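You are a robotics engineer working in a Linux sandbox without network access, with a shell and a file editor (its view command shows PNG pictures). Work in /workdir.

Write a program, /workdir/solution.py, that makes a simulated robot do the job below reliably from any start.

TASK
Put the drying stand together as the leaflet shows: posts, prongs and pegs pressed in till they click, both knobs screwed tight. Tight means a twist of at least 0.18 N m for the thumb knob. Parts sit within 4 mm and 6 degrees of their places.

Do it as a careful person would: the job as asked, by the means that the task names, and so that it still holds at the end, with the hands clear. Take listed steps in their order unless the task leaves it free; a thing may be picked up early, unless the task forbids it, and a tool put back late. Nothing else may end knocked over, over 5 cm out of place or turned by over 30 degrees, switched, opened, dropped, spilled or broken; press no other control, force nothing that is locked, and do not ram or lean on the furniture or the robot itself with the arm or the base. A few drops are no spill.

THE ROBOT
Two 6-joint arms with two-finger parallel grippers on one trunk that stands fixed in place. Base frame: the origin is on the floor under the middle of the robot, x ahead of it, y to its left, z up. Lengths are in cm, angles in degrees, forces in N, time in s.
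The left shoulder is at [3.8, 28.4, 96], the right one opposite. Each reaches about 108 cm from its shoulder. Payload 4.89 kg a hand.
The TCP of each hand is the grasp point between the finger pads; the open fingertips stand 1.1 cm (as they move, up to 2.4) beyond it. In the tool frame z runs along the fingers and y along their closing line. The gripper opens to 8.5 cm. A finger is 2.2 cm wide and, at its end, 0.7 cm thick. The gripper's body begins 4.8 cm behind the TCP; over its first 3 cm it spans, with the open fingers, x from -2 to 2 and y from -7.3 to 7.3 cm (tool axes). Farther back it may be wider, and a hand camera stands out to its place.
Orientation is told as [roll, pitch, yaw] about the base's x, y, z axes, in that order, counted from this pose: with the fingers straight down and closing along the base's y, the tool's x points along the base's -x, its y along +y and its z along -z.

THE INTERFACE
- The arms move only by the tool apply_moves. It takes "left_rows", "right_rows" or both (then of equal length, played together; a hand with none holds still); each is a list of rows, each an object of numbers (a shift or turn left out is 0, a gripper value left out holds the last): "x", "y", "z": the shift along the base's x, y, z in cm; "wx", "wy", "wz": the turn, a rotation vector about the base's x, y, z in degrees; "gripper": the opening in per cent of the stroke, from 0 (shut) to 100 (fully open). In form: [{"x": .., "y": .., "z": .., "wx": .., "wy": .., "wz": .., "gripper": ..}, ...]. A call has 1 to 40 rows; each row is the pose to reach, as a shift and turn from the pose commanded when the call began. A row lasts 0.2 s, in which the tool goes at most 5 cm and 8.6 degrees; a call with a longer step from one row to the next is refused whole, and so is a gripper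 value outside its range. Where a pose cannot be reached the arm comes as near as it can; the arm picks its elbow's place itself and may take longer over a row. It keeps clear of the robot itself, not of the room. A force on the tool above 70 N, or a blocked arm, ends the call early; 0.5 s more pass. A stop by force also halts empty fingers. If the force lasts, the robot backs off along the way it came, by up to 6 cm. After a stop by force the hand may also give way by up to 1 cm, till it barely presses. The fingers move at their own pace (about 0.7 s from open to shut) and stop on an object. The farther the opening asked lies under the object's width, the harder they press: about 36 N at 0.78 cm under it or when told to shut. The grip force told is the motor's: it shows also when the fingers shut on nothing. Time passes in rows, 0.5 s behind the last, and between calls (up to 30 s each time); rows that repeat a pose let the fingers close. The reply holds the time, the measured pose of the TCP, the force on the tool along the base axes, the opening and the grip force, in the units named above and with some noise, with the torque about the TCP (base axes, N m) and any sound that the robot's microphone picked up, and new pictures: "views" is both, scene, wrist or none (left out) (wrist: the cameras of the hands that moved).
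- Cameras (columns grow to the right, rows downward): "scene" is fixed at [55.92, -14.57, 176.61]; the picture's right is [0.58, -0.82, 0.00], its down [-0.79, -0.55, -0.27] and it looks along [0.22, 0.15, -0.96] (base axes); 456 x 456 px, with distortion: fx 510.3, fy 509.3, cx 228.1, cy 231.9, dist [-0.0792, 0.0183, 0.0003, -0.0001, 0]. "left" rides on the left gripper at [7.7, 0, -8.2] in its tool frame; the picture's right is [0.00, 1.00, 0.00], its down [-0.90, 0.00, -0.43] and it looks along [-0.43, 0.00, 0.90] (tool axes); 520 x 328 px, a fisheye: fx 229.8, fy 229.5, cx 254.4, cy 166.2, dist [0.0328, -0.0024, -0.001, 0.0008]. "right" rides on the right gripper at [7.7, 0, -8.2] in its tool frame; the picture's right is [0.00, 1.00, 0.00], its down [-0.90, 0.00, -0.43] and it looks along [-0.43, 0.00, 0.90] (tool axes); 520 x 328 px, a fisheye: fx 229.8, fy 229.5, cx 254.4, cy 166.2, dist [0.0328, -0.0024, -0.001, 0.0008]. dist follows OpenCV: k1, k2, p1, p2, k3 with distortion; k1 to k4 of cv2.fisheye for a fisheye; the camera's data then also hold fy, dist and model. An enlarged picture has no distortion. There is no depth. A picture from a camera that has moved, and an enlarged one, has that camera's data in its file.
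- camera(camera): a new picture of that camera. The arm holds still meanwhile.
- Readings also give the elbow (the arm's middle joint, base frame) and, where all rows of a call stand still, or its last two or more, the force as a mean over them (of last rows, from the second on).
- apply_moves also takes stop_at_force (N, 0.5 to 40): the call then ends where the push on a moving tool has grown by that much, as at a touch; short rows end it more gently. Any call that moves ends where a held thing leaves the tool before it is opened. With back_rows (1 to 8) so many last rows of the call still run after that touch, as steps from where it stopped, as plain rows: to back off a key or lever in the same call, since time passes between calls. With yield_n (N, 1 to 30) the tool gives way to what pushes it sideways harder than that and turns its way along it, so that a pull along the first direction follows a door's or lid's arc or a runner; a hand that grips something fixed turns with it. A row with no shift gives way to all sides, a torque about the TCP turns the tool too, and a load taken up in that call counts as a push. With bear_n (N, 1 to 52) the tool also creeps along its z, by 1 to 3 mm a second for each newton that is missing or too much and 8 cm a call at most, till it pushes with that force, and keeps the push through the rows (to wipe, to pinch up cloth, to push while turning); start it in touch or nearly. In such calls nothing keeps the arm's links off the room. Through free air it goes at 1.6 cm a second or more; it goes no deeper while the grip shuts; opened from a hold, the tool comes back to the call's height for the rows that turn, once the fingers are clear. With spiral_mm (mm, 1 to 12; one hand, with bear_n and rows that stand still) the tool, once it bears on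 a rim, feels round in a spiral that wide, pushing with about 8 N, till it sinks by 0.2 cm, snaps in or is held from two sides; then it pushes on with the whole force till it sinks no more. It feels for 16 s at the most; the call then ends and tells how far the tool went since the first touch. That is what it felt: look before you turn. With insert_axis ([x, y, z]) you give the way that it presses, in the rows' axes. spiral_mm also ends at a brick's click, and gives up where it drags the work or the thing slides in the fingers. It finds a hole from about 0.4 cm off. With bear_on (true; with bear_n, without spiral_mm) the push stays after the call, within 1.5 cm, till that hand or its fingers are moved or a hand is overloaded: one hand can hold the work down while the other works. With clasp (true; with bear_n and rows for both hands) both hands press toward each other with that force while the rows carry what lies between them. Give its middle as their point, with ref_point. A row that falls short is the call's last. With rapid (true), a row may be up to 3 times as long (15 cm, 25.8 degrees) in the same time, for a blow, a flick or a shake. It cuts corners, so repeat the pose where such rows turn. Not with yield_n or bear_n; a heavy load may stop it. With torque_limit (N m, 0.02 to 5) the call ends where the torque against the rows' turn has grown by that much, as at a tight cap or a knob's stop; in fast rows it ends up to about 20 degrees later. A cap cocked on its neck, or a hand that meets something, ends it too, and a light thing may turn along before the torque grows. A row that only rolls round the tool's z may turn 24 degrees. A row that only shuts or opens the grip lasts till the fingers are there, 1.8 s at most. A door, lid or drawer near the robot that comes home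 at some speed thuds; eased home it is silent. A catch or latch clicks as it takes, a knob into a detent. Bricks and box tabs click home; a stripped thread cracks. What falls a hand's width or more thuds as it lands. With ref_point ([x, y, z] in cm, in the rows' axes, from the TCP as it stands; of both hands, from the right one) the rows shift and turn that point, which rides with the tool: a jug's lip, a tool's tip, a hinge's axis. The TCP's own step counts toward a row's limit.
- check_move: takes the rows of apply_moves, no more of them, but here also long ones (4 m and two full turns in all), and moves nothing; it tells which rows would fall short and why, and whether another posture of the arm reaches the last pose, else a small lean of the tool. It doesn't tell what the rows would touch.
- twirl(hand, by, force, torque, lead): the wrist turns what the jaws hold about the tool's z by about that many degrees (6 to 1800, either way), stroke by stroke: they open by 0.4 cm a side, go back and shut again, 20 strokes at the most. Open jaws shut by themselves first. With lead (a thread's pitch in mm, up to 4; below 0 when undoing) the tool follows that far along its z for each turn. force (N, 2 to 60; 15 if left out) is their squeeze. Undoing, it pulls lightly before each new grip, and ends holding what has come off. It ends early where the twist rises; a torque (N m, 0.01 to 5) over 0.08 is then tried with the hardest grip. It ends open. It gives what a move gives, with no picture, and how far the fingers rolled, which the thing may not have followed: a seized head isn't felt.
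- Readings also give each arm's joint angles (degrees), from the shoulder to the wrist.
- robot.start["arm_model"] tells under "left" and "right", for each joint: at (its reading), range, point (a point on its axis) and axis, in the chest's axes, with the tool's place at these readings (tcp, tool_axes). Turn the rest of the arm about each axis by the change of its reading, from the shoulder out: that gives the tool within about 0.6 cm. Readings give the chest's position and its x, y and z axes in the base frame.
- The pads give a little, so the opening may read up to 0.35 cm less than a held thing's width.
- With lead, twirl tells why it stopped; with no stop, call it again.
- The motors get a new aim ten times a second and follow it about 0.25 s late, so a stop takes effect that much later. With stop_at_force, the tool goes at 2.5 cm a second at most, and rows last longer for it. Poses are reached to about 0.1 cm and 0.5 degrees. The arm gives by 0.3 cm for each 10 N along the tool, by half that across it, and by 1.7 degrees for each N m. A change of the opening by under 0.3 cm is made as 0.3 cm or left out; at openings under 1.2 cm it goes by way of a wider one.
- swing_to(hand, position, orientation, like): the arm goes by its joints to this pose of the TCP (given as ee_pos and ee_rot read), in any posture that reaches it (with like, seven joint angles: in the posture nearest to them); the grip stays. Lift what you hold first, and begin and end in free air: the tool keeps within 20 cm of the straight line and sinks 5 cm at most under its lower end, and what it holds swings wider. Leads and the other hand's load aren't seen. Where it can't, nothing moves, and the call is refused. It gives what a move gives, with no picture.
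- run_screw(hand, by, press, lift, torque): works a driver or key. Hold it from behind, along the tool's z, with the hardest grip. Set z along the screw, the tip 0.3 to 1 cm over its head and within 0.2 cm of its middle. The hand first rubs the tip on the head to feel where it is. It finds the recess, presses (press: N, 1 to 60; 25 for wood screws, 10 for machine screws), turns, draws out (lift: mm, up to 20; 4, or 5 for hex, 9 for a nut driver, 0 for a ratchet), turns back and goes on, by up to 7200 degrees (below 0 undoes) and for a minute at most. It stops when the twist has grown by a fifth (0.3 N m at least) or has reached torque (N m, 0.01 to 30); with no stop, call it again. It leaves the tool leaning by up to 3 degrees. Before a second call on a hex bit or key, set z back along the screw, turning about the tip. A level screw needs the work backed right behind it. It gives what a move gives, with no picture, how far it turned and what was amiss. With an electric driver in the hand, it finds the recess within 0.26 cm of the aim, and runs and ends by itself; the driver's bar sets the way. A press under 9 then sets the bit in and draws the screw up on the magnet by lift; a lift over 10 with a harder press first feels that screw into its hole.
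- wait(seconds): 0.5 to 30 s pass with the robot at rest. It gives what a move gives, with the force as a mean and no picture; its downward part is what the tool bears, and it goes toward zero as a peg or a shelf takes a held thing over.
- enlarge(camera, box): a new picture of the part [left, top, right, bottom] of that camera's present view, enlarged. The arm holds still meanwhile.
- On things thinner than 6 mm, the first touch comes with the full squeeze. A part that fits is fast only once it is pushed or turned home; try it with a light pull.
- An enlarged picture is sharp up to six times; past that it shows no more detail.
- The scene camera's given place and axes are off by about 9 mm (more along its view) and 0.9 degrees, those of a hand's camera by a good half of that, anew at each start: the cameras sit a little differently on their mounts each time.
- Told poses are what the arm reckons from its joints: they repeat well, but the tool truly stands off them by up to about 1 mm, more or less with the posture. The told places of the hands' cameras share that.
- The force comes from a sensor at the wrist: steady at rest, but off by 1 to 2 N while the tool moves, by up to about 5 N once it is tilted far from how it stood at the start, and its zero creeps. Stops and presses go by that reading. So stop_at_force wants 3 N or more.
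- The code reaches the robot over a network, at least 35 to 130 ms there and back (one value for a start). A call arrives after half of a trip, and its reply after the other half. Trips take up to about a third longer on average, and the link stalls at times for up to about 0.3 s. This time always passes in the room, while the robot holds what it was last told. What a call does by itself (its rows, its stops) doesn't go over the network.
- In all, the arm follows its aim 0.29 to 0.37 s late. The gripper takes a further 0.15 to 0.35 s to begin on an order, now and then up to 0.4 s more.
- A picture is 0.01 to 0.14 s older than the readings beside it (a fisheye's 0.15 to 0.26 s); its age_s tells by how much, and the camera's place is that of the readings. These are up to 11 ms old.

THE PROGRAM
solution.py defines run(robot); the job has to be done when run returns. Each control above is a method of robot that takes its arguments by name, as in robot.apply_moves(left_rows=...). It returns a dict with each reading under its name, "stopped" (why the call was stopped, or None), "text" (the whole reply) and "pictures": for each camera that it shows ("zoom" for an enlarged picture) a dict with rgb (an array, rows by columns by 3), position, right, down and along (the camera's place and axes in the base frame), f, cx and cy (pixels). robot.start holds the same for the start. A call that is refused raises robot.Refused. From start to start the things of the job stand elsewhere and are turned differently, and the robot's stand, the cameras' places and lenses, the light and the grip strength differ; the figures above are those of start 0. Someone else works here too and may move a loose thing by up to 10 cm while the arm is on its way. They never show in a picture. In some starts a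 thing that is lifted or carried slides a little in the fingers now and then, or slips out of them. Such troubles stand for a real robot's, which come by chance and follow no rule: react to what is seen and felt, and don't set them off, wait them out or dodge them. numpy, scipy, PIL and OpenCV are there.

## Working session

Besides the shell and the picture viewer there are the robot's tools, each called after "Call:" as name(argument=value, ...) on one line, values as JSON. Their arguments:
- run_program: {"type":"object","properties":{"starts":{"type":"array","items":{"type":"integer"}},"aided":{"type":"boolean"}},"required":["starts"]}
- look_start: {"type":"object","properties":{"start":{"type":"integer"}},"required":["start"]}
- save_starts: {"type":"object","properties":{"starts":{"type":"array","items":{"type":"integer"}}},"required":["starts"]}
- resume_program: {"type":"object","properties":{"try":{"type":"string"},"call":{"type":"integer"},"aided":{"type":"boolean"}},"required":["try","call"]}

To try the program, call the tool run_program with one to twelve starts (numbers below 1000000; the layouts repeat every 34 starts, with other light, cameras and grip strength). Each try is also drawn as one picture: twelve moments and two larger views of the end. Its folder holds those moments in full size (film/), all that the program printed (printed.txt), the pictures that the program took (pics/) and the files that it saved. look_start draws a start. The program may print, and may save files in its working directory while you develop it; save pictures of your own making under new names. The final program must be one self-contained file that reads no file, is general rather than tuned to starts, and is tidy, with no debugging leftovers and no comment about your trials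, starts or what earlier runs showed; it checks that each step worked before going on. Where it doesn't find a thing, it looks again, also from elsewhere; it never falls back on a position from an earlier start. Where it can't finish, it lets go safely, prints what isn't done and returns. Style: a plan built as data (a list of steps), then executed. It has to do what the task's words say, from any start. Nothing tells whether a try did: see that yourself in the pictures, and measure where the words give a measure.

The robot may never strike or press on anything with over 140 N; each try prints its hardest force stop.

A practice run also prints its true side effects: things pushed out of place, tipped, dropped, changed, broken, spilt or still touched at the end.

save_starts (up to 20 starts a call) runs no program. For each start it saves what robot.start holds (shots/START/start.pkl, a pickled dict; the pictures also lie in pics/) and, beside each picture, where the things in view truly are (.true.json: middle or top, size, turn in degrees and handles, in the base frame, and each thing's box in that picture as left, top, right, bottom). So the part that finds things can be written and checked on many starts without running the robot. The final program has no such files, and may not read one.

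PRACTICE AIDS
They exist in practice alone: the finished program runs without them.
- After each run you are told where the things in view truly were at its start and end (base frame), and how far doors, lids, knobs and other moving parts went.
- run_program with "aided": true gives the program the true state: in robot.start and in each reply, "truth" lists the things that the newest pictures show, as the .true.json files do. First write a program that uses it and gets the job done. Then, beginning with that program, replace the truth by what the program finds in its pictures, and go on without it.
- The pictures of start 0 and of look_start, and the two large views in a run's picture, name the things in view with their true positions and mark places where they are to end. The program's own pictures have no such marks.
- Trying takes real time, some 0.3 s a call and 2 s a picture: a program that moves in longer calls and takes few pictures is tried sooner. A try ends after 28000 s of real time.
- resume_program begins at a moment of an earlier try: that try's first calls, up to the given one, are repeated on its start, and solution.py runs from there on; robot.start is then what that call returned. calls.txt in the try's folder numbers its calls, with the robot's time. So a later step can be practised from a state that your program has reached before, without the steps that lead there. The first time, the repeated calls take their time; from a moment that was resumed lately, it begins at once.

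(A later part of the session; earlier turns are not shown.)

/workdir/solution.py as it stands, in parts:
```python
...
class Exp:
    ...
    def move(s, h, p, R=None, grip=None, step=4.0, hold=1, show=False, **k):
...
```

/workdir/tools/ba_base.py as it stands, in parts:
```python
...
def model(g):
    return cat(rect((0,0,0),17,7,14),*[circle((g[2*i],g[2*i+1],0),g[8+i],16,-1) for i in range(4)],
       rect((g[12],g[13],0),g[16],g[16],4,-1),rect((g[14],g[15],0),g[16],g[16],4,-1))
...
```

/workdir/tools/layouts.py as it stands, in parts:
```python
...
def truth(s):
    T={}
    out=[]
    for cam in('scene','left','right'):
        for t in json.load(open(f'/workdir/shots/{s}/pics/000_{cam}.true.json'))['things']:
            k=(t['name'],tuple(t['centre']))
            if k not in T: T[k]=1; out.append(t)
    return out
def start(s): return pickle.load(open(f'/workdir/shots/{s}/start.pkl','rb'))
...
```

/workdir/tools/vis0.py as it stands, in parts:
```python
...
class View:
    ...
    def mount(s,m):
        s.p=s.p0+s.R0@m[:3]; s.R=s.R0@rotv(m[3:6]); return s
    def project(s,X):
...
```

```bash
cd /workdir
cat > src/10_geometry.py <<'EOF'
"""Assemble the drying stand in the order of its leaflet.

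Every thing is a small solid model.  The models are found in the pictures by colour and fitted
to their edges; they also serve as the obstacles for planning grips and paths.  Lengths are in
cm, angles in degrees, forces in N, and poses are 4 x 4 matrices in the robot's base frame.
"""
import itertools
from dataclasses import dataclass, field

import cv2
import numpy as np
from scipy import ndimage
from scipy.optimize import least_squares
from scipy.spatial.transform import Rotation

# ---------------------------------------------------------------------------- geometry

UP = np.array([0.0, 0.0, 1.0])
TOOL_DOWN = np.diag([-1.0, 1.0, -1.0, 1.0])


def pose(shift=(0, 0, 0), turn=(0, 0, 0)):
    """The pose with this shift and this rotation vector."""
    result = np.eye(4)
    result[:3, :3] = cv2.Rodrigues(np.radians(np.asarray(turn, float)))[0]
    result[:3, 3] = shift
    return result


def yawed(angle):
    return pose(turn=(0, 0, angle))


def inverse(frame):
    return np.linalg.inv(frame)


def place(frame, points):
    """Points given in a frame (or in each of many frames), told in the base frame."""
    points = np.asarray(points, float)
    if frame.ndim == 2:
        return points @ frame[:3, :3].T + frame[:3, 3]
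    return points @ frame[:, :3, :3].transpose(0, 2, 1) + frame[:, None, :3, 3]


def shifted(frame, shift):
    result = np.array(frame)
    result[..., :3, 3] += shift
    return result


def turned(frame, turn, about):
    """A frame after a turn about a point."""
    return pose(about, turn) @ pose(-np.asarray(about)) @ frame


def turn_between(start, end):
    """The rotation vector that takes one frame's axes to another's."""
    change = end[..., :3, :3] @ np.swapaxes(start[..., :3, :3], -1, -2)
    return Rotation.from_matrix(change).as_rotvec(degrees=True)


def length(vector):
    return np.linalg.norm(vector, axis=-1)


def unit(vector):
    return vector / np.maximum(length(vector), 1e-9)[..., None]


def lean(frame):
    """The angle of a frame's z axis from the vertical."""
    return np.degrees(np.arccos(np.clip(frame[2, 2], -1, 1)))


def heading(frame):
    return np.degrees(np.arctan2(frame[1, 0], frame[0, 0]))


def circle(x, y, z, radius, count=32):
    angle = np.arange(count) * 2 * np.pi / count
    return np.c_[x + radius * np.cos(angle), y + radius * np.sin(angle), np.full(count, z)]


def rectangle(x, y, z, half_x, half_y):
    return np.array([(x + a * half_x, y + b * half_y, z)
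                     for a, b in ((1, 1), (-1, 1), (-1, -1), (1, -1))])


@dataclass
class Solid:
    """A convex piece: its corners for the cameras, and a box or cylinder for collisions."""
    corners: np.ndarray
    frame: np.ndarray
    half: np.ndarray
    is_round: bool
    colour: str = None

    def at(self, frame):
        return Solid(place(frame, self.corners), frame @ self.frame, self.half, self.is_round,
                     self.colour)

    def distance(self, points):
        beyond = np.abs((points - self.frame[:3, 3]) @ self.frame[:3, :3])
        if self.is_round:
            beyond = np.c_[np.hypot(beyond[:, 0], beyond[:, 1]), beyond[:, 2]] - self.half[1:]
        else:
            beyond -= self.half
        return length(np.maximum(beyond, 0)) + np.minimum(beyond.max(axis=1), 0)


def box(x, y, z, colour=None):
    """The box that spans these three ranges."""
    spans = np.array([x, y, z], float)
    return Solid(np.array(list(itertools.product(*spans))), pose(spans.mean(axis=1)),
                 np.abs(spans[:, 1] - spans[:, 0]) / 2, False, colour)


def lathe(profile, colour=None, x=0.0, y=0.0):
    """The round solid with this convex profile of (height, radius) pairs."""
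    heights, radii = np.array(profile, float).T
    corners = np.vstack([circle(x, y, z, radius) for z, radius in profile])
    half = np.array([radii.max(), radii.max(), np.ptp(heights) / 2])
    return Solid(corners, pose((x, y, heights.min() + half[2])), half, True, colour)


def clearance(points, radii, solids, enough=3.0):
    """For each row of spheres, its least distance to the solids, up to what is enough."""
    flat = points.reshape(-1, 3)
    radii = np.broadcast_to(radii, points.shape[:-1]).ravel()
    least = np.full(len(flat), enough)
    reach = radii + enough
    x, y, z = flat.T.copy()
    for solid in solids:
        middle = solid.frame[:3, 3]
        extent = np.abs(solid.frame[:3, :3]) @ solid.half
        near = np.flatnonzero(z - reach < middle[2] + extent[2])
        near = near[np.abs(x[near] - middle[0]) - reach[near] < extent[0]]
        near = near[np.abs(y[near] - middle[1]) - reach[near] < extent[1]]
        if len(near):
            least[near] = np.minimum(least[near], solid.distance(flat[near]) - radii[near])
    return least.reshape(points.shape[:-1]).min(axis=-1)

EOF
cat > src/30_arm.py <<'EOF'

# ---------------------------------------------------------------------------- the robot's shape

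HANDS = ("left", "right")
SHOULDER = np.array([6.0, 42.0, 96.0])
UPPER_ARM, FOREARM, WRIST_OFFSET, WRIST_LINK, TOOL_LENGTH = 42.5, 39.2, 13.4, 10.0, 24.21
JOINT_LOW = np.array([-60.0, -45.0, 13.0, -30.0, 25.0, -171.0])
JOINT_HIGH = np.array([80.0, 100.0, 150.0, 230.0, 155.0, 171.0])
STROKE = 8.5
PAD_LENGTH, PAD_HALF_WIDTH = 3.75, 1.1
CAMERA = np.array([7.7, 0.0, -8.2])
MIRROR = np.diag([1.0, -1.0, 1.0, 1.0])


def arm_plane(swing):
    """The outward and the sideways direction of the left arm's plane."""
    cos, sin, zero = np.cos(swing), np.sin(swing), np.zeros_like(swing)
    return np.stack([cos, -sin, zero], -1), np.stack([sin, cos, zero], -1)


def in_plane(angle, outward):
    return np.sin(angle)[:, None] * outward + np.cos(angle)[:, None] * UP


def forward(hand, joints):
    """The tool poses of these joint angles, and the centres of the arm's collision spheres."""
    q = np.radians(np.atleast_2d(joints)).T
    outward, side = arm_plane(q[0])
    elbow = SHOULDER + UPPER_ARM * in_plane(q[1], outward)
    wrist = elbow + FOREARM * in_plane(q[1] + q[2], outward)
    pitch = q[1] + q[2] - q[3] + np.pi / 2
    link = in_plane(pitch, outward)
    knee = wrist - WRIST_OFFSET * side
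    hub = knee + WRIST_LINK * link
    z = np.sin(q[4])[:, None] * in_plane(pitch + np.pi / 2, outward) - np.cos(q[4])[:, None] * side
    x = -np.cos(q[5])[:, None] * link + np.sin(q[5])[:, None] * np.cross(z, link)
    tools = np.tile(np.eye(4), (len(x), 1, 1))
    tools[:, :3] = np.stack([x, np.cross(z, x), z, hub + TOOL_LENGTH * z], -1)
    centres = np.stack([elbow + share * (wrist - elbow) for share in np.linspace(0, 1, 7)]
                       + [elbow - 7 * side, elbow - 15 * side, wrist + 3 * side, wrist - 7 * side,
                          knee, knee - 3 * link, knee + 5 * link, hub, hub - 3 * z, hub + 4 * z], 1)
    if hand == "right":
        return MIRROR @ tools @ MIRROR, centres * (1, -1, 1)
    return tools, centres


ARM_RADII = np.array([7.5, 6, 6, 6, 6, 6, 6, 7.5, 7.5, 6, 6, 6, 6, 6, 5.5, 5.5, 5.2])


def solve(hand, tools):
    """The elbow-up joint angles for these tool poses; NaN where a pose is out of reach."""
    tools = np.asarray(tools).reshape(-1, 4, 4)
    if hand == "right":
        tools = MIRROR @ tools @ MIRROR
    x, z = tools[:, :3, 0], tools[:, :3, 2]
    hub = tools[:, :3, 3] - TOOL_LENGTH * z - SHOULDER
    with np.errstate(invalid="ignore"):
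        swing = -np.arctan2(hub[:, 1], hub[:, 0]) - np.arcsin(WRIST_OFFSET / length(hub[:, :2]))
        outward, side = arm_plane(swing)
        pitch = np.arctan2(-z[:, 2], (z * outward).sum(1))
        link = in_plane(pitch, outward)
        wrist = hub - WRIST_LINK * link
        out, high = (wrist * outward).sum(1), wrist[:, 2]
        bend = np.arccos((out ** 2 + high ** 2 - UPPER_ARM ** 2 - FOREARM ** 2)
                         / (2 * UPPER_ARM * FOREARM))
        lift = np.arctan2(out, high) - np.arctan2(FOREARM * np.sin(bend),
                                                  UPPER_ARM + FOREARM * np.cos(bend))
        roll = np.arctan2((x * np.cross(z, link)).sum(1), -(x * link).sum(1))
        return np.degrees(np.stack([swing, lift, bend, lift + bend + np.pi / 2 - pitch,
                                    np.arccos(-(z * side).sum(1)), roll], 1))


def in_range(joints):
    pitch = joints[..., 1] + joints[..., 2] - joints[..., 3] + 90
    return (((joints >= JOINT_LOW) & (joints <= JOINT_HIGH)).all(axis=-1)
            & (pitch > 10) & (pitch < 145))


def knuckle(gap):
    """Where a finger's linkage ends, as (y, z) in the tool frame."""
    y = 0.77 + gap / 2
    return y, np.sqrt(5.75 ** 2 - (y - 1.32) ** 2) - 7.75


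def fingertip(gap):
    return knuckle(gap)[1] + 4.45


def hand_spheres(gap):
    """Rows of (x, y, z, radius) that cover the hand at this opening."""
    y, z = knuckle(gap)
    tip = fingertip(gap)
    finger = [(x, gap / 2 + 0.35, tip - back, 0.45)
              for x in (-0.75, 0, 0.75) for back in (0.35, 1.1, 1.9, 2.7, 3.4)]
    finger += [(x, y + out, z + ahead, 0.95) for x in (-0.7, 0.7)
               for out, ahead in ((0.2, 0), (0.9, -0.3), (1.8, -0.65))]
    finger += [(x, y + 0.2, z + 1.0, 0.7) for x in (-0.6, 0.6)]
    finger += [(x, y + share * (1.32 - y) + 0.2, z + share * (-7.75 - z), 0.9)
               for x in (-1.3, 1.3) for share in (0.05, 0.3, 0.55)]
    outer = np.array([5.6 + 0.13 * gap, -7.0 - 0.2 * (gap - 3)])
    finger += [(x, *(outer + share * (np.array([y + 1.8, z - 0.65]) - outer)), 1.1)
               for x in (-0.5, 0.5) for share in (0, 0.25, 0.5, 0.75)]
    finger += [(x, across, -6.2, 1.5) for x in (-0.9, 0.9) for across in (0.8, 2.4)]
    finger += [(0, 4.0, -8.2, 2.0), (0, 1.8, -8.3, 3.0)]
    finger = np.array(finger)
    body = [(0, 0, -11, 4.4), (0, 0, -14, 4.6), (0, 0, -17, 4.8), (5.5, 0, -11.5, 2.2),
            (8.4, 0, -9.7, 2.9)]
    return np.vstack([finger, finger * (1, -1, 1, 1), body])


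def hand_clearance(tools, spheres, solids):
    return clearance(place(tools, spheres[:, :3]), spheres[:, 3], solids)


def arm_clearance(hand, joints, spheres, solids):
    """The clearance of the arm and of the spheres that ride on its tool; -9 if out of range."""
    result = np.full(len(joints), -9.0)
    good = in_range(joints)
    if good.any():
        tools, centres = forward(hand, joints[good])
        result[good] = np.minimum(hand_clearance(tools, spheres, solids),
                                  clearance(centres, ARM_RADII, solids))
    return result


def arm_solids(hand, tool):
    """An arm that stands still, as an obstacle for the other one."""
    centres = np.vstack([forward(hand, solve(hand, tool))[1][0],
                         place(tool, [(0, 0, -12), (0, 0, -4), CAMERA])])
    return [box(*np.c_[centre - 7.5, centre + 7.5]) for centre in centres]


def tool_pose(position, azimuth, tilt):
    """The tool leaning by tilt, its fingers pointing down and toward azimuth."""
    return pose(position, (0, 0, azimuth)) @ pose(turn=(0, -tilt, 0)) @ TOOL_DOWN

EOF
cat > src/20_things.py <<'EOF'

# ---------------------------------------------------------------------------- the things

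TABLE = 74.0
BASE_TOP, SOCKET_DEPTH, PIN_LENGTH, POST_HEIGHT, RAIL_HEIGHT = 3.5, 2.7, 1.5, 17.0, 1.2
BOARD_TOP, BLOCK_TOP = 0.8, 2.6
SOCKETS = [(12.0, 4.6), (-12.0, 4.6)]
PRONG_HOLES = [(-13.8, -3.0), (-7.0, -3.0)]
PEG_HOLES = [(-0.2, -3.0), (6.6, -3.0)]
RING = (13.4, -3.0)


@dataclass
class Shape:
    """A kind of thing.  Its frame has the origin at the middle of its foot and z up."""
    name: str
    solids: list
    width: float = 0.0
    symmetry: int = 1
    holes: list = field(default_factory=list)
    spheres: np.ndarray = None

    @property
    def height(self):
        return max(solid.corners[:, 2].max() for solid in self.solids)


def column(low, high, radius):
    """Spheres that cover an upright rod."""
    heights = np.linspace(low + 0.6 * radius, high - 0.6 * radius,
                          int((high - low) / radius / 1.2) + 1)
    return np.array([(0, 0, z, 1.1 * radius) for z in heights])


def rod(name, height, pin, colour):
    solids = [lathe([(PIN_LENGTH + 0.4, 0.65), (height - 0.3, 0.65), (height, 0.48)], colour),
              lathe([(PIN_LENGTH, 0.95), (PIN_LENGTH + 0.4, 0.95)], colour),
              lathe([(0, 0.55 * pin), (0.5, pin), (PIN_LENGTH, pin)], colour)]
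    spheres = np.vstack([column(0, PIN_LENGTH, pin), [(0, 0, 1.7, 1.0)], column(2, height, 0.65)])
    return Shape(name, solids, width=1.3, symmetry=0, spheres=spheres)


POST = Shape("post", [box((-0.9, 0.9), (-0.9, 0.9), (0, POST_HEIGHT), "post"),
                      lathe([(POST_HEIGHT, 0.4), (19, 0.4)])],
             width=1.8, symmetry=4,
             spheres=np.vstack([column(0.3, POST_HEIGHT, 1.1), column(POST_HEIGHT, 19, 0.45)]))
PRONG = rod("prong", 15.0, 0.46, "cream")
PEG = rod("peg", 9.5, 0.36, "green")
RAIL = Shape("rail", [box((-14, 14), (-1.1, 1.1), (0, RAIL_HEIGHT), "rail")],
             width=2.2, symmetry=2, holes=[circle(x, 0, RAIL_HEIGHT, 0.5) for x in (-12, 12)],
             spheres=np.array([(x, y, 0.6, 0.8) for x in np.linspace(-13.4, 13.4, 25)
                               for y in (-0.5, 0.5)]))
KNOB = Shape("knob", [lathe([(0, 1.47), (1.7, 1.47), (2.0, 1.2)], "cream")], width=3.0, symmetry=0,
             spheres=np.c_[circle(0, 0, 1.0, 0.55, 6), np.full(6, 1.15)])
HOLDER = Shape("holder", [lathe([(0, 2.7), (8.8, 2.7)], "steel")], width=5.4, symmetry=0,
               spheres=np.vstack([np.c_[circle(0, 0, z, 1.7, 10), np.full(10, 1.15)]
                                  for z in np.linspace(0.9, 7.9, 6)]))
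BASE = Shape("base", [box((-17, 17), (-7, 7), (0, BASE_TOP), "base"),
                      lathe([(BASE_TOP, 3.4), (BASE_TOP + 0.8, 3.4)], None, *RING)],
             holes=[rectangle(*at, BASE_TOP, 0.94, 0.94) for at in SOCKETS]
             + [circle(*at, BASE_TOP, 0.5) for at in PRONG_HOLES]
             + [circle(*at, BASE_TOP, 0.4) for at in PEG_HOLES])
BOARD = Shape("board", [box((-15.5, 15.5), (-8.5, 8.5), (0, BOARD_TOP), "board"),
                        box((-15.5, 15.5), (2.2, 8.2), (BOARD_TOP, BLOCK_TOP), "board")]
              + [box((x - 0.5, x + 0.5), (-8.3, -4.3), (BOARD_TOP, 1.8), "board") for x in (-7.5, 7.5)])
BOARD_SLOTS = [(shape, pose((x, 5.2, z))) for shape, x, z in (
    (POST, -12.5, 0.8), (POST, -7.5, 0.8), (PRONG, -2.5, 1.1), (PRONG, 2.5, 1.1),
    (PEG, 7.5, 1.1), (PEG, 12.5, 1.1))]
LEAFLET = Shape("leaflet", [box((-21, 21), (0, 0.1), (0, 28.2), "paper").at(
    pose((0, -9.65, 0), (-20, 0, 0))), box((-21, 21), (0, 9.7), (0, 26.5))])
ROOM = [box((61, 140), (-110, 110), (0, TABLE)), box((122, 140), (-110, 110), (0, 200)),
        box((20, 140), (82, 110), (0, 200)), box((20, 140), (-110, -82), (0, 200)),
        box((-25, 22), (-24, 24), (0, 125))]


@dataclass(eq=False)
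class Thing:
    shape: Shape
    pose: np.ndarray
    fitted: bool = False

    @property
    def solids(self):
        return [solid.at(self.pose) for solid in self.shape.solids]

    @property
    def middle(self):
        return place(self.pose, (0, 0, self.shape.height / 2))

EOF
cat > src/40_planning.py <<'EOF'

# ---------------------------------------------------------------------------- planning

TILTS = {0: 0.5, 12: 0.1, 22: 0.0, 31: 0.1, 39: 0.4, 46: 0.8, 53: 1.5, 60: 2.5,
         -12: 0.9, -24: 1.5, -36: 2.5}
PAD_HEIGHTS = {"post": (15.2, 16.4), "prong": (13.0, 13.9), "peg": (7.5, 8.4), "holder": (7.4, 8.2)}
APPROACH = 6.0
SAFE = 2.0


def grips(shape):
    """Ways to hold a part, each a tool pose in the part's frame with a cost."""
    tip = fingertip(shape.width)
    for tilt, cost in TILTS.items():
        sin, cos = np.sin(np.radians(tilt)), np.cos(np.radians(tilt))
        if shape.name in PAD_HEIGHTS:
            for rank, height in enumerate(PAD_HEIGHTS[shape.name]):
                grip = tool_pose((0, 0, height), 0, tilt) @ pose((0, 0, PAD_LENGTH / 2 - tip))
                yield grip, cost + 0.5 * rank
        elif shape is KNOB and abs(tilt) < 50:
            across = 0.4 * sin
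            back = (0.85 - (PAD_HALF_WIDTH - abs(across)) * abs(sin)) / cos
            yield tool_pose((0, 0, 1.2), 0, tilt) @ pose((-across, 0, back - tip)), abs(tilt) / 25
        elif shape is RAIL and abs(tilt) < 40:
            for along, (corner, depth_cost) in itertools.product((5, 4, 6.5, 2.5, 0),
                                                                 ((-0.3, 0), (0.3, 0.4))):
                edge = (-along, 0, corner + PAD_HALF_WIDTH * abs(sin))
                unseen = max(0, 4.5 + min(tilt, 0) / 6 - along)
                yield (tool_pose(edge, 0, tilt) @ pose((0, 0, -tip)),
                       abs(tilt) / 25 + depth_cost + 0.5 * unseen + 0.05 * along)


def equivalents(shape, frame, step=10):
    """All poses in which a part looks the same as in this one."""
    count = shape.symmetry or 360 // step
    return np.array([frame @ yawed(360 * i / count) for i in range(count)])


def opening(shape):
    """How far the fingers open to take a part or to leave it."""
    return shape.width + 1.3


def load_spheres(shape, grip):
    """The spheres of a part that is held with this grip, in the tool frame."""
    return np.c_[place(inverse(grip), shape.spheres[:, :3]), shape.spheres[:, 3]]


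def strain(joints):
    """A cost for postures near the arm's limits."""
    return (np.maximum(0, 32 - joints[..., 2]) / 10 + np.maximum(0, np.abs(joints[..., 5]) - 120) / 60
            + np.abs(joints[..., 4] - 90) / 60 + np.abs(joints[..., 5]) / 500)


def crowding(room):
    """A cost for a small clearance; infinite for none."""
    return np.where(room > 0.08, 3 * np.maximum(0, 1 - room / 1.2) ** 2, np.inf)


@dataclass
class Visit:
    """The tool's pose where it takes or leaves a part, and the shift that frees the open hand."""
    tool: np.ndarray
    away: np.ndarray
    cost: float


def best_visit(hand, shape, grip, frames, rise, solids):
    """The best of these poses of a part for a grip; the part has to go up and down by rise."""
    tools = frames @ grip
    lifted = shifted(tools, rise * UP)
    low, high = solve(hand, tools), solve(hand, lifted)
    keep = in_range(low) & in_range(high) & (np.abs(low - high).max(axis=1) < 60)
    if not keep.any():
        return None
    frames, tools, low, high = frames[keep], tools[keep], low[keep], high[keep]
    shut, spread = hand_spheres(shape.width), hand_spheres(opening(shape))
    loaded = np.vstack([shut, load_spheres(shape, grip)])
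    room = np.minimum.reduce([arm_clearance(hand, low, shut, solids),
                              arm_clearance(hand, low, spread, solids),
                              arm_clearance(hand, (low + high) / 2, shut, solids),
                              arm_clearance(hand, high, loaded, solids)])
    cost = crowding(room) + np.maximum(strain(low), strain(high))
    best = None
    for i in np.argsort(cost)[:4]:
        if np.isinf(cost[i]) or (best and best.cost <= cost[i]):
            break
        own = [solid.at(frames[i]) for solid in shape.solids]
        for rank, way in enumerate((-tools[i, :3, 2], frames[i, :3, 2], UP)):
            line = np.array([shifted(tools[i], way * far) for far in np.linspace(0, APPROACH, 8)])
            joints = solve(hand, line)
            others = arm_clearance(hand, joints, spread, solids)
            if np.abs(joints - low[i]).max() < 60 and hand_clearance(line, spread, own).min() > 0:
                total = (cost[i] - crowding(room[i]) + crowding(min(room[i], others.min()))
                         + crowding(others[-1] - 0.3) / 2 + 0.2 * rank)
                if total < (best.cost if best else np.inf):
                    best = Visit(tools[i], way * APPROACH, float(total))
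    return best


class Router:
    """Finds a path in joint space on which the arm, the hand and its load keep clear."""

    SPREAD = np.array([9.0, 12.0, 18.0, 20.0, 18.0, 35.0])
    WEIGHT = np.array([1.5, 1.5, 1.0, 0.6, 0.6, 0.45])

    def __init__(self, hand, spheres, solids, start, goal):
        self.hand, self.spheres, self.solids = hand, spheres, solids
        self.ends = solve(hand, np.array([start, goal]))
        self.end_points = np.array([start[:3, 3], goal[:3, 3]])
        self.end_room = self.room(self.ends)[0]
        self.random = np.random.default_rng(0)

    def room(self, joints):
        tools, centres = forward(self.hand, joints)
        return np.minimum(hand_clearance(tools, self.spheres, self.solids),
                          clearance(centres, ARM_RADII, self.solids)), tools[:, :3, 3]

    def is_free(self, first, second):
        """Whether a straight piece keeps SAFE, or near the ends nearly the room found there."""
        count = int(self.distance(first, second) / 0.8) + 2
        joints = np.linspace(first, second, count)
        for part in (joints[::5], joints):
            room, points = self.room(part)
            far = length(points[:, None] - self.end_points)
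            wanted = np.minimum(SAFE, (self.end_room - 0.25 * np.abs(self.end_room) - 0.02
                                       + 0.1 * far).min(axis=1))
            if (room < wanted).any():
                return False
        return True

    def distance(self, first, second):
        return length((first - second) * self.WEIGHT)

    def sample(self):
        while True:
            share = self.random.choice([0, 1, self.random.random()])
            joints = self.ends[0] + share * (self.ends[1] - self.ends[0])
            joints = joints + self.SPREAD * self.random.normal(size=6) * self.random.uniform(0.1, 1.2)
            joints[1] -= self.random.uniform(0, 10)
            if in_range(joints):
                return joints

    def connect(self, tries=1500):
        """Grow a tree from either end until the two can be joined."""
        trees = [[[self.ends[0]]], [[self.ends[1]]]]
        for _ in range(tries):
            joints = self.sample()
            if self.room(joints[None])[0][0] < self.end_room.min() - 0.1:
                continue
            branches = []
            for tree in trees:
                nearest = sorted(tree, key=lambda branch: self.distance(branch[-1], joints))[:2]
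                branch = next((b for b in nearest if self.is_free(b[-1], joints)), None)
                if branch:
                    tree.append(branch + [joints])
                    branches.append(branch)
            if len(branches) == 2:
                return branches[0] + [joints] + branches[1][::-1]
        return None

    def shorten(self, path):
        for _ in range(25):
            i = self.random.integers(1, len(path) - 1)
            before, after = path[i - 1], path[i + 1]
            if self.is_free(before, after):
                del path[i]
                if len(path) == 2:
                    break
                continue
            toward = before + self.random.random() * (after - before)
            nearer = path[i] + self.random.uniform(0.15, 0.5) * (toward - path[i])
            if self.is_free(before, nearer) and self.is_free(nearer, after):
                path[i] = nearer
        return path

    def path(self):
        """The corners of a free path from the start to the goal, or None."""
        if np.isnan(self.ends).any():
            return None
        if self.is_free(*self.ends):
            return list(self.ends)
        path = self.connect()
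        return path and self.shorten(path)

EOF
cat > tools/lib.py <<'EOF'
import glob,sys,os
sys.path.insert(0,'/workdir/tools')
def source(upto=99):
    return ''.join(open(f).read() for f in sorted(glob.glob('/workdir/src/[0-9]*.py')) if int(os.path.basename(f)[:2])<=upto)
def load(upto=99):
    import types
    src=source(upto); open('/tmp/sol_mod.py','w').write(src)
    m=types.ModuleType('sol'); sys.modules['sol']=m; exec(compile(src,'/tmp/sol_mod.py','exec'),m.__dict__); return m
EOF
cat > tools/reach.py <<'EOF'
from lib import *; from layouts import truth,start
import time
S=load(40); globals().update(S.__dict__)
def world(s):
    W=[]
    sh={'base':BASE,'rail':RAIL,'holder':HOLDER,'post':POST,'knob':KNOB,'prong':PRONG,'peg':PEG}
    for t in truth(s):
        for k,v in sh.items():
            if t['name'].endswith(k):
                c=t['centre']; z=t['foot_top_z'][0]
                if t['tilt']: z=max(z,74.6)
                W.append(Thing(v,pose((c[0],c[1],z),(0,0,t['yaw']))))
    p=max((t for t in W if t.shape is POST),key=lambda t:t.pose[1,3])
    by=p.pose[1,3]-12.5
    W.append(Thing(BOARD,pose((p.pose[0,3]-5.2,by,74),(0,0,-90))))
    W.append(Thing(LEAFLET,pose((111,by+20,74),(0,0,-80))))
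    return W
def steps(B):
    z=BASE_TOP
    return ([(POST,pose((*a,z-SOCKET_DEPTH)),3.0,4.2) for a in SOCKETS]+[(RAIL,pose((0,4.6,17.8)),3,3.5)]+[(KNOB,pose((*a,19)),2.5,2.5) for a in SOCKETS]
      +[(PRONG,pose((*a,2)),2.7,3) for a in PRONG_HOLES]+[(PEG,pose((*a,2)),2.7,3) for a in PEG_HOLES]+[(HOLDER,pose((*RING,z)),2.5,2.5)])
if __name__=='__main__':
  s0=start(0)
  for h in HANDS:
    q=np.array(s0[h+'_joint angles'])[[0,1,3,4,5,6]]; T=forward(h,q)[0][0]; print(T[:3,3],s0[h+'_ee_pos'],solve(h,T)-q)
  for s in map(int,sys.argv[1:]):
    W=world(s); B=[t for t in W if t.shape is BASE][0]; out=[]; t0=time.time()
    for shape,loc,r1,r2 in steps(B):
        goal=B.pose@loc; best=None; pk=set(); pl=set()
        for part in [t for t in W if t.shape is shape and not t.fitted]:
            solids=ROOM+[x for t in W if t is not part for x in t.solids]
            for h in HANDS:
                for g,c in sorted(grips(shape),key=lambda x:x[1]):
                    if best and c>best[0]: break
                    a=best_visit(h,shape,g,equivalents(shape,part.pose),r1,solids)
                    if a: pk.add(h[0])
                    b=best_visit(h,shape,g,equivalents(shape,goal),r2,solids)
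                    if b: pl.add(h[0])
                    if a and b and (best is None or c+a.cost+b.cost<best[0]): best=(c+a.cost+b.cost,part,h,g,a,b)
        if best:
            c,part,h,g,a,b=best; out.append('%s:%s%+d(%.1f)'%(shape.name[:3],h[0],round(np.degrees(np.arctan2(g[0,2],-g[2,2]))),c))
        else: out.append('%s:**NONE pk%s pl%s**'%(shape.name[:3],''.join(pk),''.join(pl)))
        part.pose=goal; part.fitted=True
    print(s,' '.join(out),'%.0fs'%(time.time()-t0),flush=True)
EOF
cd tools; export OMP_NUM_THREADS=1; (python3 reach.py 0 1 2 3 4 5 6 7 8 9 10 11 > /tmp/r1.txt 2>&1 &  python3 reach.py 12 13 14 15 16 17 18 19 20 21 22 23 > /tmp/r2.txt 2>&1; wait); cat /tmp/r1.txt /tmp/r2.txt
```

```text
(no output)
```

```bash
sleep 5; cat /tmp/r1.txt /tmp/r2.txt; ps aux | grep reach | head
```

```text
agent     2341  0.0  0.0   4320  2660 ?        S    12:48   0:00 grep reach
```

```bash
cd /workdir/tools; ls; sed -i 's/^S=load(40); globals().update(S.__dict__)/S=load(40); globals().update({k:v for k,v in S.__dict__.items() if k[:2]!="__"})/' reach.py; export OMP_NUM_THREADS=1; timeout 500 python3 reach.py 0 2>&1 | tail
```

```text
ba_base.py
conv.py
layouts.py
lib.py
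pr.sh
reach.py
sheet.py
t1.py
vis0.py
[ 62.59494081  19.25899944 103.0883497 ] [62.61, 19.24, 103.11] [[-3.55271368e-15 -2.13162821e-14  1.42108547e-14 -2.84217094e-14
   0.00000000e+00 -1.77635684e-15]]
[ 55.41232012 -32.70210736 105.3376102 ] [55.41, -32.69, 105.31] [[2.66453526e-15 6.88338275e-15 1.42108547e-14 1.42108547e-14
  0.00000000e+00 2.66453526e-15]]
0 pos:r+22(1.1) pos:l+31(0.8) rai:l+0(1.1) kno:l+12(3.2) kno:l-12(3.4) pro:l+31(0.3) pro:l+39(0.6) peg:r+22(0.7) peg:r+12(0.4) hol:l+0(1.2) 6s
```

```bash
cd /workdir/tools; export OMP_NUM_THREADS=1; (python3 reach.py 1 2 3 4 5 6 7 8 9 10 11 > /tmp/r1.txt 2>&1 &  python3 reach.py 12 13 14 15 16 17 18 19 20 21 22 23 > /tmp/r2.txt 2>&1; wait); cat /tmp/r1.txt /tmp/r2.txt | grep -E '^[0-9]'
```

```text
1 pos:r+22(1.1) pos:l+31(0.7) rai:l+0(1.2) kno:l+12(3.9) kno:l-24(3.9) pro:l+31(0.3) pro:l+39(0.6) peg:r+22(0.7) peg:r+12(0.4) hol:r+12(0.5) 5s
2 pos:l+31(1.3) pos:l+31(0.9) rai:l+0(1.0) kno:l+12(3.3) kno:l+22(3.8) pro:l+31(0.5) pro:r+12(0.6) peg:r+31(0.9) peg:r+31(0.2) hol:l+22(0.7) 5s
3 pos:l+12(0.9) pos:l+22(0.4) rai:l+0(1.2) kno:l-12(3.2) kno:l-24(3.6) pro:l+22(0.1) pro:l+22(0.2) peg:l+31(0.2) peg:r+22(0.6) hol:r+12(0.4) 4s
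4 pos:l+12(0.6) pos:l+12(0.4) rai:l-24(4.3) kno:l+0(3.3) kno:l+31(5.6) pro:l+12(0.4) pro:l+22(0.4) peg:l+22(0.7) peg:l+31(0.9) hol:l-12(1.1) 6s
5 pos:l+22(1.0) pos:l+22(0.4) rai:l+0(1.0) kno:l-12(3.1) kno:l+12(3.3) pro:l+22(0.3) pro:l+31(0.3) peg:l+39(0.7) peg:l+46(1.6) hol:l+12(0.2) 4s
6 pos:l+22(0.9) pos:l+22(0.3) rai:l+0(1.0) kno:l+12(2.8) kno:l+0(3.7) pro:l+22(0.2) pro:r+31(0.8) peg:l+39(1.3) peg:l+46(2.3) hol:l+12(0.4) 4s
7 pos:l+39(2.6) pos:l+39(1.3) rai:r+0(1.5) kno:l-24(3.7) kno:r+39(3.9) pro:l+39(0.7) pro:l+39(2.4) peg:r+22(3.8) peg:r+0(1.3) hol:l+12(0.4) 8s
8 pos:l+22(1.0) pos:l+22(0.4) rai:l-36(4.2) kno:l+31(4.2) kno:**NONE pk pll** pro:l+22(0.2) pro:l+31(0.3) peg:l+39(0.5) peg:r+22(0.3) hol:r+12(0.9) 6s
9 pos:l+22(1.4) pos:l+22(0.3) rai:l-12(2.3) kno:l+12(3.2) kno:**NONE pkr pll** pro:l+22(0.2) pro:l+31(0.3) peg:l+39(0.7) peg:r+12(1.2) hol:r+12(0.7) 6s
10 pos:r+31(1.4) pos:l+39(1.1) rai:l+31(3.7) kno:r+31(4.1) kno:**NONE pkr pll** pro:r+53(2.0) pro:r+39(0.8) peg:r+22(0.3) peg:r+22(0.1) hol:r+22(0.1) 6s
11 pos:r+22(1.1) pos:l+39(1.1) rai:l-24(2.8) kno:r+22(3.6) kno:r+46(6.5) pro:l+39(0.7) pro:r+31(0.7) peg:r+12(0.4) peg:r+12(0.7) hol:r+0(0.5) 7s
12 pos:l+22(0.9) pos:l+12(0.4) rai:l-36(5.2) kno:l+0(3.7) kno:**NONE pkr pll** pro:l+22(0.1) pro:l+22(0.2) peg:l+31(0.2) peg:l+39(0.5) hol:r+12(0.4) 5s
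13 pos:l+22(1.4) pos:l+22(0.4) rai:l-12(4.0) kno:l+22(3.6) kno:**NONE pkr pll** pro:l+22(0.2) pro:l+31(0.3) peg:l+39(0.6) peg:l+46(1.5) hol:l+22(0.6) 6s
14 pos:l+12(0.7) pos:l+12(0.3) rai:l+0(1.2) kno:l-12(3.1) kno:l+12(3.2) pro:l+22(0.2) pro:l+22(0.1) peg:l+22(0.3) peg:l+31(0.4) hol:l+12(0.2) 3s
15 pos:r+31(1.5) pos:l+39(1.2) rai:l-36(5.5) kno:r+22(4.1) kno:**NONE pk pll** pro:l+53(2.1) pro:r+39(0.8) peg:r+22(0.3) peg:r+22(0.1) hol:r+12(0.1) 6s
16 pos:l+22(1.4) pos:l+22(0.3) rai:l+0(1.2) kno:l-12(3.2) kno:l-12(3.5) pro:l+22(0.2) pro:l+31(0.3) peg:l+39(0.6) peg:r+12(0.6) hol:r+12(0.5) 5s
17 pos:l+12(0.6) pos:l+12(0.4) rai:l+0(4.3) kno:l+12(3.3) kno:l+22(4.6) pro:l+12(0.4) pro:l+22(0.4) peg:l+22(0.7) peg:l+31(1.0) hol:l+0(0.6) 6s
18 pos:l+22(1.0) pos:l+22(0.9) rai:l+0(1.2) kno:l-12(3.2) kno:r+46(5.6) pro:l+22(0.7) pro:l+31(1.0) peg:l+39(1.4) peg:l+46(2.6) hol:l+12(0.6) 6s
19 pos:l+12(1.0) pos:l+22(0.3) rai:l+0(1.2) kno:l-12(3.3) kno:l+22(3.6) pro:l+22(0.1) pro:l+22(0.2) peg:l+31(0.3) peg:l+39(0.7) hol:r+12(0.3) 4s
20 pos:l+22(1.0) pos:l+22(0.4) rai:l+0(1.3) kno:l-12(3.6) kno:l+0(3.4) pro:l+22(0.2) pro:l+31(0.3) peg:r+31(0.6) peg:r+22(0.4) hol:r+12(0.1) 4s
21 pos:l+22(0.7) pos:l+22(0.4) rai:l+0(1.1) kno:l-12(3.2) kno:l-24(3.6) pro:l+22(0.1) pro:l+22(0.2) peg:l+31(0.2) peg:r+31(0.5) hol:l+12(0.7) 4s
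22 pos:l+46(2.0) pos:l+31(1.8) rai:r-24(4.0) kno:l+31(3.9) kno:r+22(5.1) pro:r+31(1.0) pro:r+12(0.6) peg:r+0(0.7) peg:r+22(0.1) hol:r+31(0.7) 7s
23 pos:l+22(1.2) pos:l+22(0.3) rai:l-24(2.6) kno:l+12(3.2) kno:l+31(4.6) pro:l+22(0.2) pro:l+31(0.3) peg:r+22(0.6) peg:r+12(0.3) hol:r+12(0.4) 6s
```

```bash
cd /workdir; cat > tools/colstat.py <<'EOF'
from lib import *; from layouts import truth,start
import json
S=load(40); globals().update({k:v for k,v in S.__dict__.items() if k[:2]!="__"})
from vis0 import View
from reach import world
import matplotlib
EOF
python3 -c "import matplotlib; print(matplotlib.__version__)"; cat > tools/colstat.py <<'EOF'
from lib import *; from layouts import truth,start
import json,pickle
from reach import *
from vis0 import View
sh={'base':BASE,'rail':RAIL,'holder':HOLDER,'post':POST,'knob':KNOB,'prong':PRONG,'peg':PEG}
out={}; mounts={}
for s in range(24):
    st=start(s); W=world(s)
    for h in HANDS:
        p=st['pictures'][h]; T=pose(st[h+'_ee_pos'])@TOOL_DOWN
        if s%4==0: print(s,h,place(inverse(T),p['position']).round(2),(T[:3,:3].T@p['along']).round(3),p['f'],p['cx'],p['cy'],p['rgb'].shape)
    v=View(st['pictures']['scene']); tr=[t for t in json.load(open(f'/workdir/shots/{s}/pics/000_scene.true.json'))['things'] if not t['tilt']]
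    P=[]
    for t in tr:
        for k,shape in sh.items():
            if t['name'].endswith(k) and k in('knob','post','peg','prong','holder','rail','base'):
                c=t['centre']; X=np.vstack([x.corners for x in Thing(shape,pose((c[0],c[1],t['foot_top_z'][0]),(0,0,t['yaw']))).solids]); P.append((X,t['box']))
    def res(m):
        v.mount(m); r=[]
        for X,b in P:
            u=v.project(X); r+=list(np.r_[u.min(0),u.max(0)]+.5-b)
        return np.r_[r,m*.5]
    m=least_squares(res,np.zeros(6),loss='cauchy').x; v.mount(m); mounts[s]=m
    def f(X):
        c=np.log(v.sample(v.project(X))+4); return np.c_[c[:,0]-c[:,1],c[:,1]-c[:,2],c[:,1]]
    B=[t for t in W if t.shape is BASE][0]; D=[t for t in W if t.shape is BOARD][0]
    g=lambda xs,ys,z:np.array([(x,y,z) for x in xs for y in ys])
    ref=np.median(f(g(np.linspace(66,96,12),D.pose[1,3]+np.linspace(-15,65,20),74)),0)
    R={'mat':ref+ref*0}
    R['base']=np.median(f(place(B.pose,g(np.linspace(-10,16,9),[1,2],3.5))),0)-ref
    R['board']=np.median(f(place(D.pose,g(np.linspace(-5,14,9),[-3,-1,1],.8))),0)-ref
    R['table']=np.median(f(g([66,72,80],D.pose[1,3]-np.array([26,29,32]),74)),0)-ref
    R['paper']=np.median(f(g([104,106],D.pose[1,3]+np.array([10,15,20,25]),83)),0)-ref
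    R['shirt']=np.median(f(g([96,98,100],D.pose[1,3]-np.array([27,29,31]),80)),0)-ref
    for n,shape,X in(('rail',RAIL,g(np.linspace(-9,9,9),[0],1.2)),('knob',KNOB,g([-.4,.4],[-.4,.4],2)),('post',POST,[(0,0,z) for z in(4,7,10,13)]),('prong',PRONG,[(0,0,z) for z in(5,8,11,13)]),('peg',PEG,[(0,0,z) for z in(4,5,6,7,8)])):
        R[n]=np.median(f(np.vstack([place(t.pose,X) for t in W if t.shape is shape])),0)-ref
    for k,x in R.items(): out.setdefault(k,[]).append(x)
for k,x in out.items():
    x=np.array(x); print('%6s'%k,np.median(x,0).round(3),'lo',np.sort(x,0)[1].round(2),'hi',np.sort(x,0)[-2].round(2))
pickle.dump(mounts,open('/workdir/pics/mounts.pkl','wb')); print(np.array(list(mounts.values())).std(0))
EOF
cd tools; python3 colstat.py
```

```text
0 left [ 7.64 -0.03 -8.17] [-0.431 -0.002  0.902] 229.8 254.4 166.2 (328, 520, 3)
0 right [ 7.51 -0.08 -8.18] [-0.431 -0.     0.902] 229.8 254.4 166.2 (328, 520, 3)Traceback (most recent call last):
  File "<string>", line 1, in <module>
    import matplotlib; print(matplotlib.__version__)
    ^^^^^^^^^^^^^^^^^
ModuleNotFoundError: No module named 'matplotlib'
Traceback (most recent call last):
  File "/workdir/tools/colstat.py", line 12, in <module>
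    v=View(st['pictures']['scene']); tr=[t for t in json.load(open(f'/workdir/shots/{s}/pics/000_scene.true.json'))['things'] if not t['tilt']]
                                                                                                                                     ~^^^^^^^^
KeyError: 'tilt'
```

```bash
cd /workdir/tools; sed -i "s/if not t\['tilt'\]\]/if not t.get('tilt',1)]/" colstat.py; python3 colstat.py; grep -l leaflet ../shots/*/pics/*.true.json | wc -l
```

```text
0 left [ 7.64 -0.03 -8.17] [-0.431 -0.002  0.902] 229.8 254.4 166.2 (328, 520, 3)
0 right [ 7.51 -0.08 -8.18] [-0.431 -0.     0.902] 229.8 254.4 166.2 (328, 520, 3)
4 left [ 7.67  0.08 -8.18] [-0.431 -0.     0.902] 229.8 254.4 166.2 (328, 520, 3)
4 right [ 7.65  0.2  -8.13] [-0.43  -0.001  0.903] 229.8 254.4 166.2 (328, 520, 3)
8 left [ 7.72  0.03 -8.16] [-0.43   0.     0.903] 229.8 254.4 166.2 (328, 520, 3)
8 right [ 7.79  0.07 -8.13] [-0.432  0.001  0.902] 229.8 254.4 166.2 (328, 520, 3)
12 left [ 7.76 -0.01 -8.18] [-0.43   0.     0.903] 229.8 254.4 166.2 (328, 520, 3)
12 right [ 7.85 -0.07 -8.11] [-0.431  0.     0.902] 229.8 254.4 166.2 (328, 520, 3)
16 left [ 7.62  0.05 -8.16] [-0.429  0.002  0.903] 229.8 254.4 166.2 (328, 520, 3)
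16 right [ 7.49  0.13 -8.14] [-0.43  -0.     0.903] 229.8 254.4 166.2 (328, 520, 3)
20 left [ 7.72 -0.01 -8.12] [-0.432 -0.002  0.902] 229.8 254.4 166.2 (328, 520, 3)
20 right [ 7.82 -0.08 -8.15] [-0.429  0.     0.904] 229.8 254.4 166.2 (328, 520, 3)
   mat [0.07  0.108 4.705] lo [0.01 0.07 4.57] hi [0.12 0.14 4.87]
  base [-0.03  -0.028  0.472] lo [-0.04 -0.04  0.39] hi [-0.01 -0.01  0.56]
 board [ 0.175  0.148 -0.099] lo [ 0.15  0.13 -0.19] hi [ 0.2   0.17 -0.02]
 table [0.166 0.212 0.041] lo [ 0.03 -0.01 -0.06] hi [0.18 0.23 0.15]
 paper [-0.014  0.001  0.391] lo [-0.03 -0.04  0.1 ] hi [0.   0.05 0.64]
 shirt [0.124 0.721 0.344] lo [0.11 0.68 0.28] hi [0.14 0.75 0.43]
  rail [0.08  0.175 0.488] lo [0.07 0.14 0.4 ] hi [0.1  0.22 0.54]
  knob [-0.022  0.073  0.682] lo [-0.03  0.05  0.6 ] hi [-0.    0.09  0.73]
  post [0.156 0.304 0.082] lo [ 0.14  0.27 -0.16] hi [0.2  0.35 0.2 ]
 prong [0.019 0.163 0.447] lo [0.   0.15 0.34] hi [0.03 0.18 0.59]
   peg [-0.182  0.265  0.155] lo [-0.19  0.24  0.03] hi [-0.16  0.29  0.28]
[0.65778313 0.66840681 0.91523951 0.59693764 0.50753676 0.43861744]
0
```

```bash
cd /workdir; cat > tools/t2.py <<'EOF'
import pickle,numpy as np
def f(im,x,y,r=4):
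    c=np.log(im[y-r:y+r,x-r:x+r].reshape(-1,3).astype(float).mean(0)+4); return np.array([c[0]-c[1],c[1]-c[2],c[1]])
L={l['tag']:l['pic']['rgb'] for l in pickle.load(open('runs/013_start0/log.pkl','rb'))}
L.update({l['tag']:l['pic']['rgb'] for l in pickle.load(open('runs/008_start0/log.pkl','rb'))})
def show(tag,ref,pts):
    im=L[tag]; r=f(im,*ref); print(tag,'ref',r.round(2),' '.join('%s%s'%(n,(f(im,x,y)-r).round(2)) for n,x,y in pts))
show('postabove',(400,250),[('post',280,420),('ring',220,120),('mat',420,495),('base2',100,350)])
show('prongabove',(400,250),[('prong',220,300),('prong',210,480),('collar',220,155),('pin',225,130),('base2',100,480)])
show('pegabove',(400,200),[('peg',200,480),('collar',200,345),('pin',205,310),('base2',480,480),('shadow',120,290)])
show('pronghover',(100,200),[('prong',235,150),('post',360,250),('post2',420,330),('board',300,30),('board',400,60),('paper',200,480)])
show('peghover',(100,300),[('peg',240,220),('prong',410,350),('board',350,100),('table',30,480)])
show('railabove2z',(100,200),[('rail',280,250),('mat',100,60),('blue',430,200)])
show('knobhover',(100,400),[('knob',270,455),('knobside',270,405),('table',200,130)])
show('knobabove',(100,30),[('knobtop',270,350),('knobside',270,260),('rail',100,190),('railside',100,140),('post',275,60),('mat',100,100),('finger',140,330)])
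show('railhover',(180,100),[('rail',257,140),('knob',205,168),('board',280,110),('prong',410,225)])
im=L['prongabove'].astype(int); print(im[300,165:185]); print(im[300:304,100:108,1])
EOF
python3 tools/t2.py
```

```text
postabove ref [0.11 0.12 4.89] post[ 0.17  0.32 -0.22] ring[0.02 0.15 0.23] mat[ 0.02 -0.01 -0.61] base2[-0.    0.    0.04]
prongabove ref [0.06 0.07 5.  ] prong[0.05 0.19 0.06] prong[0.05 0.19 0.07] collar[0.04 0.19 0.06] pin[ 0.05  0.23 -0.21] base2[-0.01 -0.    0.04]
pegabove ref [0.06 0.1  5.06] peg[-0.2   0.27 -0.23] collar[-0.2   0.27 -0.28] pin[-0.17  0.25 -0.66] base2[-0.02 -0.05  0.28] shadow[ 0.02  0.03 -0.35]
pronghover ref [0.07 0.08 4.79] prong[0.03 0.19 0.44] post[ 0.2   0.34 -0.23] post2[0.14 0.29 0.27] board[ 0.23  0.22 -0.26] board[ 0.2   0.19 -0.48] paper[-0.02 -0.02  0.41]
peghover ref [0.07 0.08 4.7 ] peg[-0.18  0.27  0.18] prong[0.04 0.18 0.41] board[ 0.19  0.16 -0.17] table[ 0.22  0.26 -0.08]
railabove2z ref [0.11 0.13 4.96] rail[ 0.16  0.24 -0.08] mat[ 0.03  0.01 -0.74] blue[-0.32 -0.44 -0.56]
knobhover ref [0.13 0.15 4.46] knob[-0.    0.15  0.69] knobside[0.03 0.19 0.34] table[0.17 0.18 0.15]
knobabove ref [0.09 0.11 5.14] knobtop[ 0.07  0.24 -0.37] knobside[0.03 0.16 0.06] rail[ 0.13  0.25 -0.04] railside[ 0.18  0.3  -0.24] post[ 0.13  0.24 -0.14] mat[ 0.03  0.01 -0.52] finger[ 0.04 -0.   -0.43]
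railhover ref [0.12 0.11 4.92] rail[0.08 0.2  0.36] knob[-0.02  0.07  0.53] board[ 0.17  0.13 -0.33] prong[0.01 0.16 0.32]
[[152 141 133]
 [153 144 134]
 [153 145 135]
 [156 149 140]
 [153 145 134]
 [155 147 133]
 [153 141 125]
 [154 138 116]
 [150 135 107]
 [145 130 101]
 [140 128  99]
 [144 127  98]
 [148 133  98]
 [143 131  94]
 [142 131  96]
 [147 133  98]
 [147 134 100]
 [148 135 101]
 [147 135 102]
 [146 131  98]]
[[147 146 148 150 150 146 146 146]
 [149 147 150 152 151 152 152 148]
 [149 150 151 152 151 145 149 147]
 [149 148 149 152 151 150 150 144]]
```

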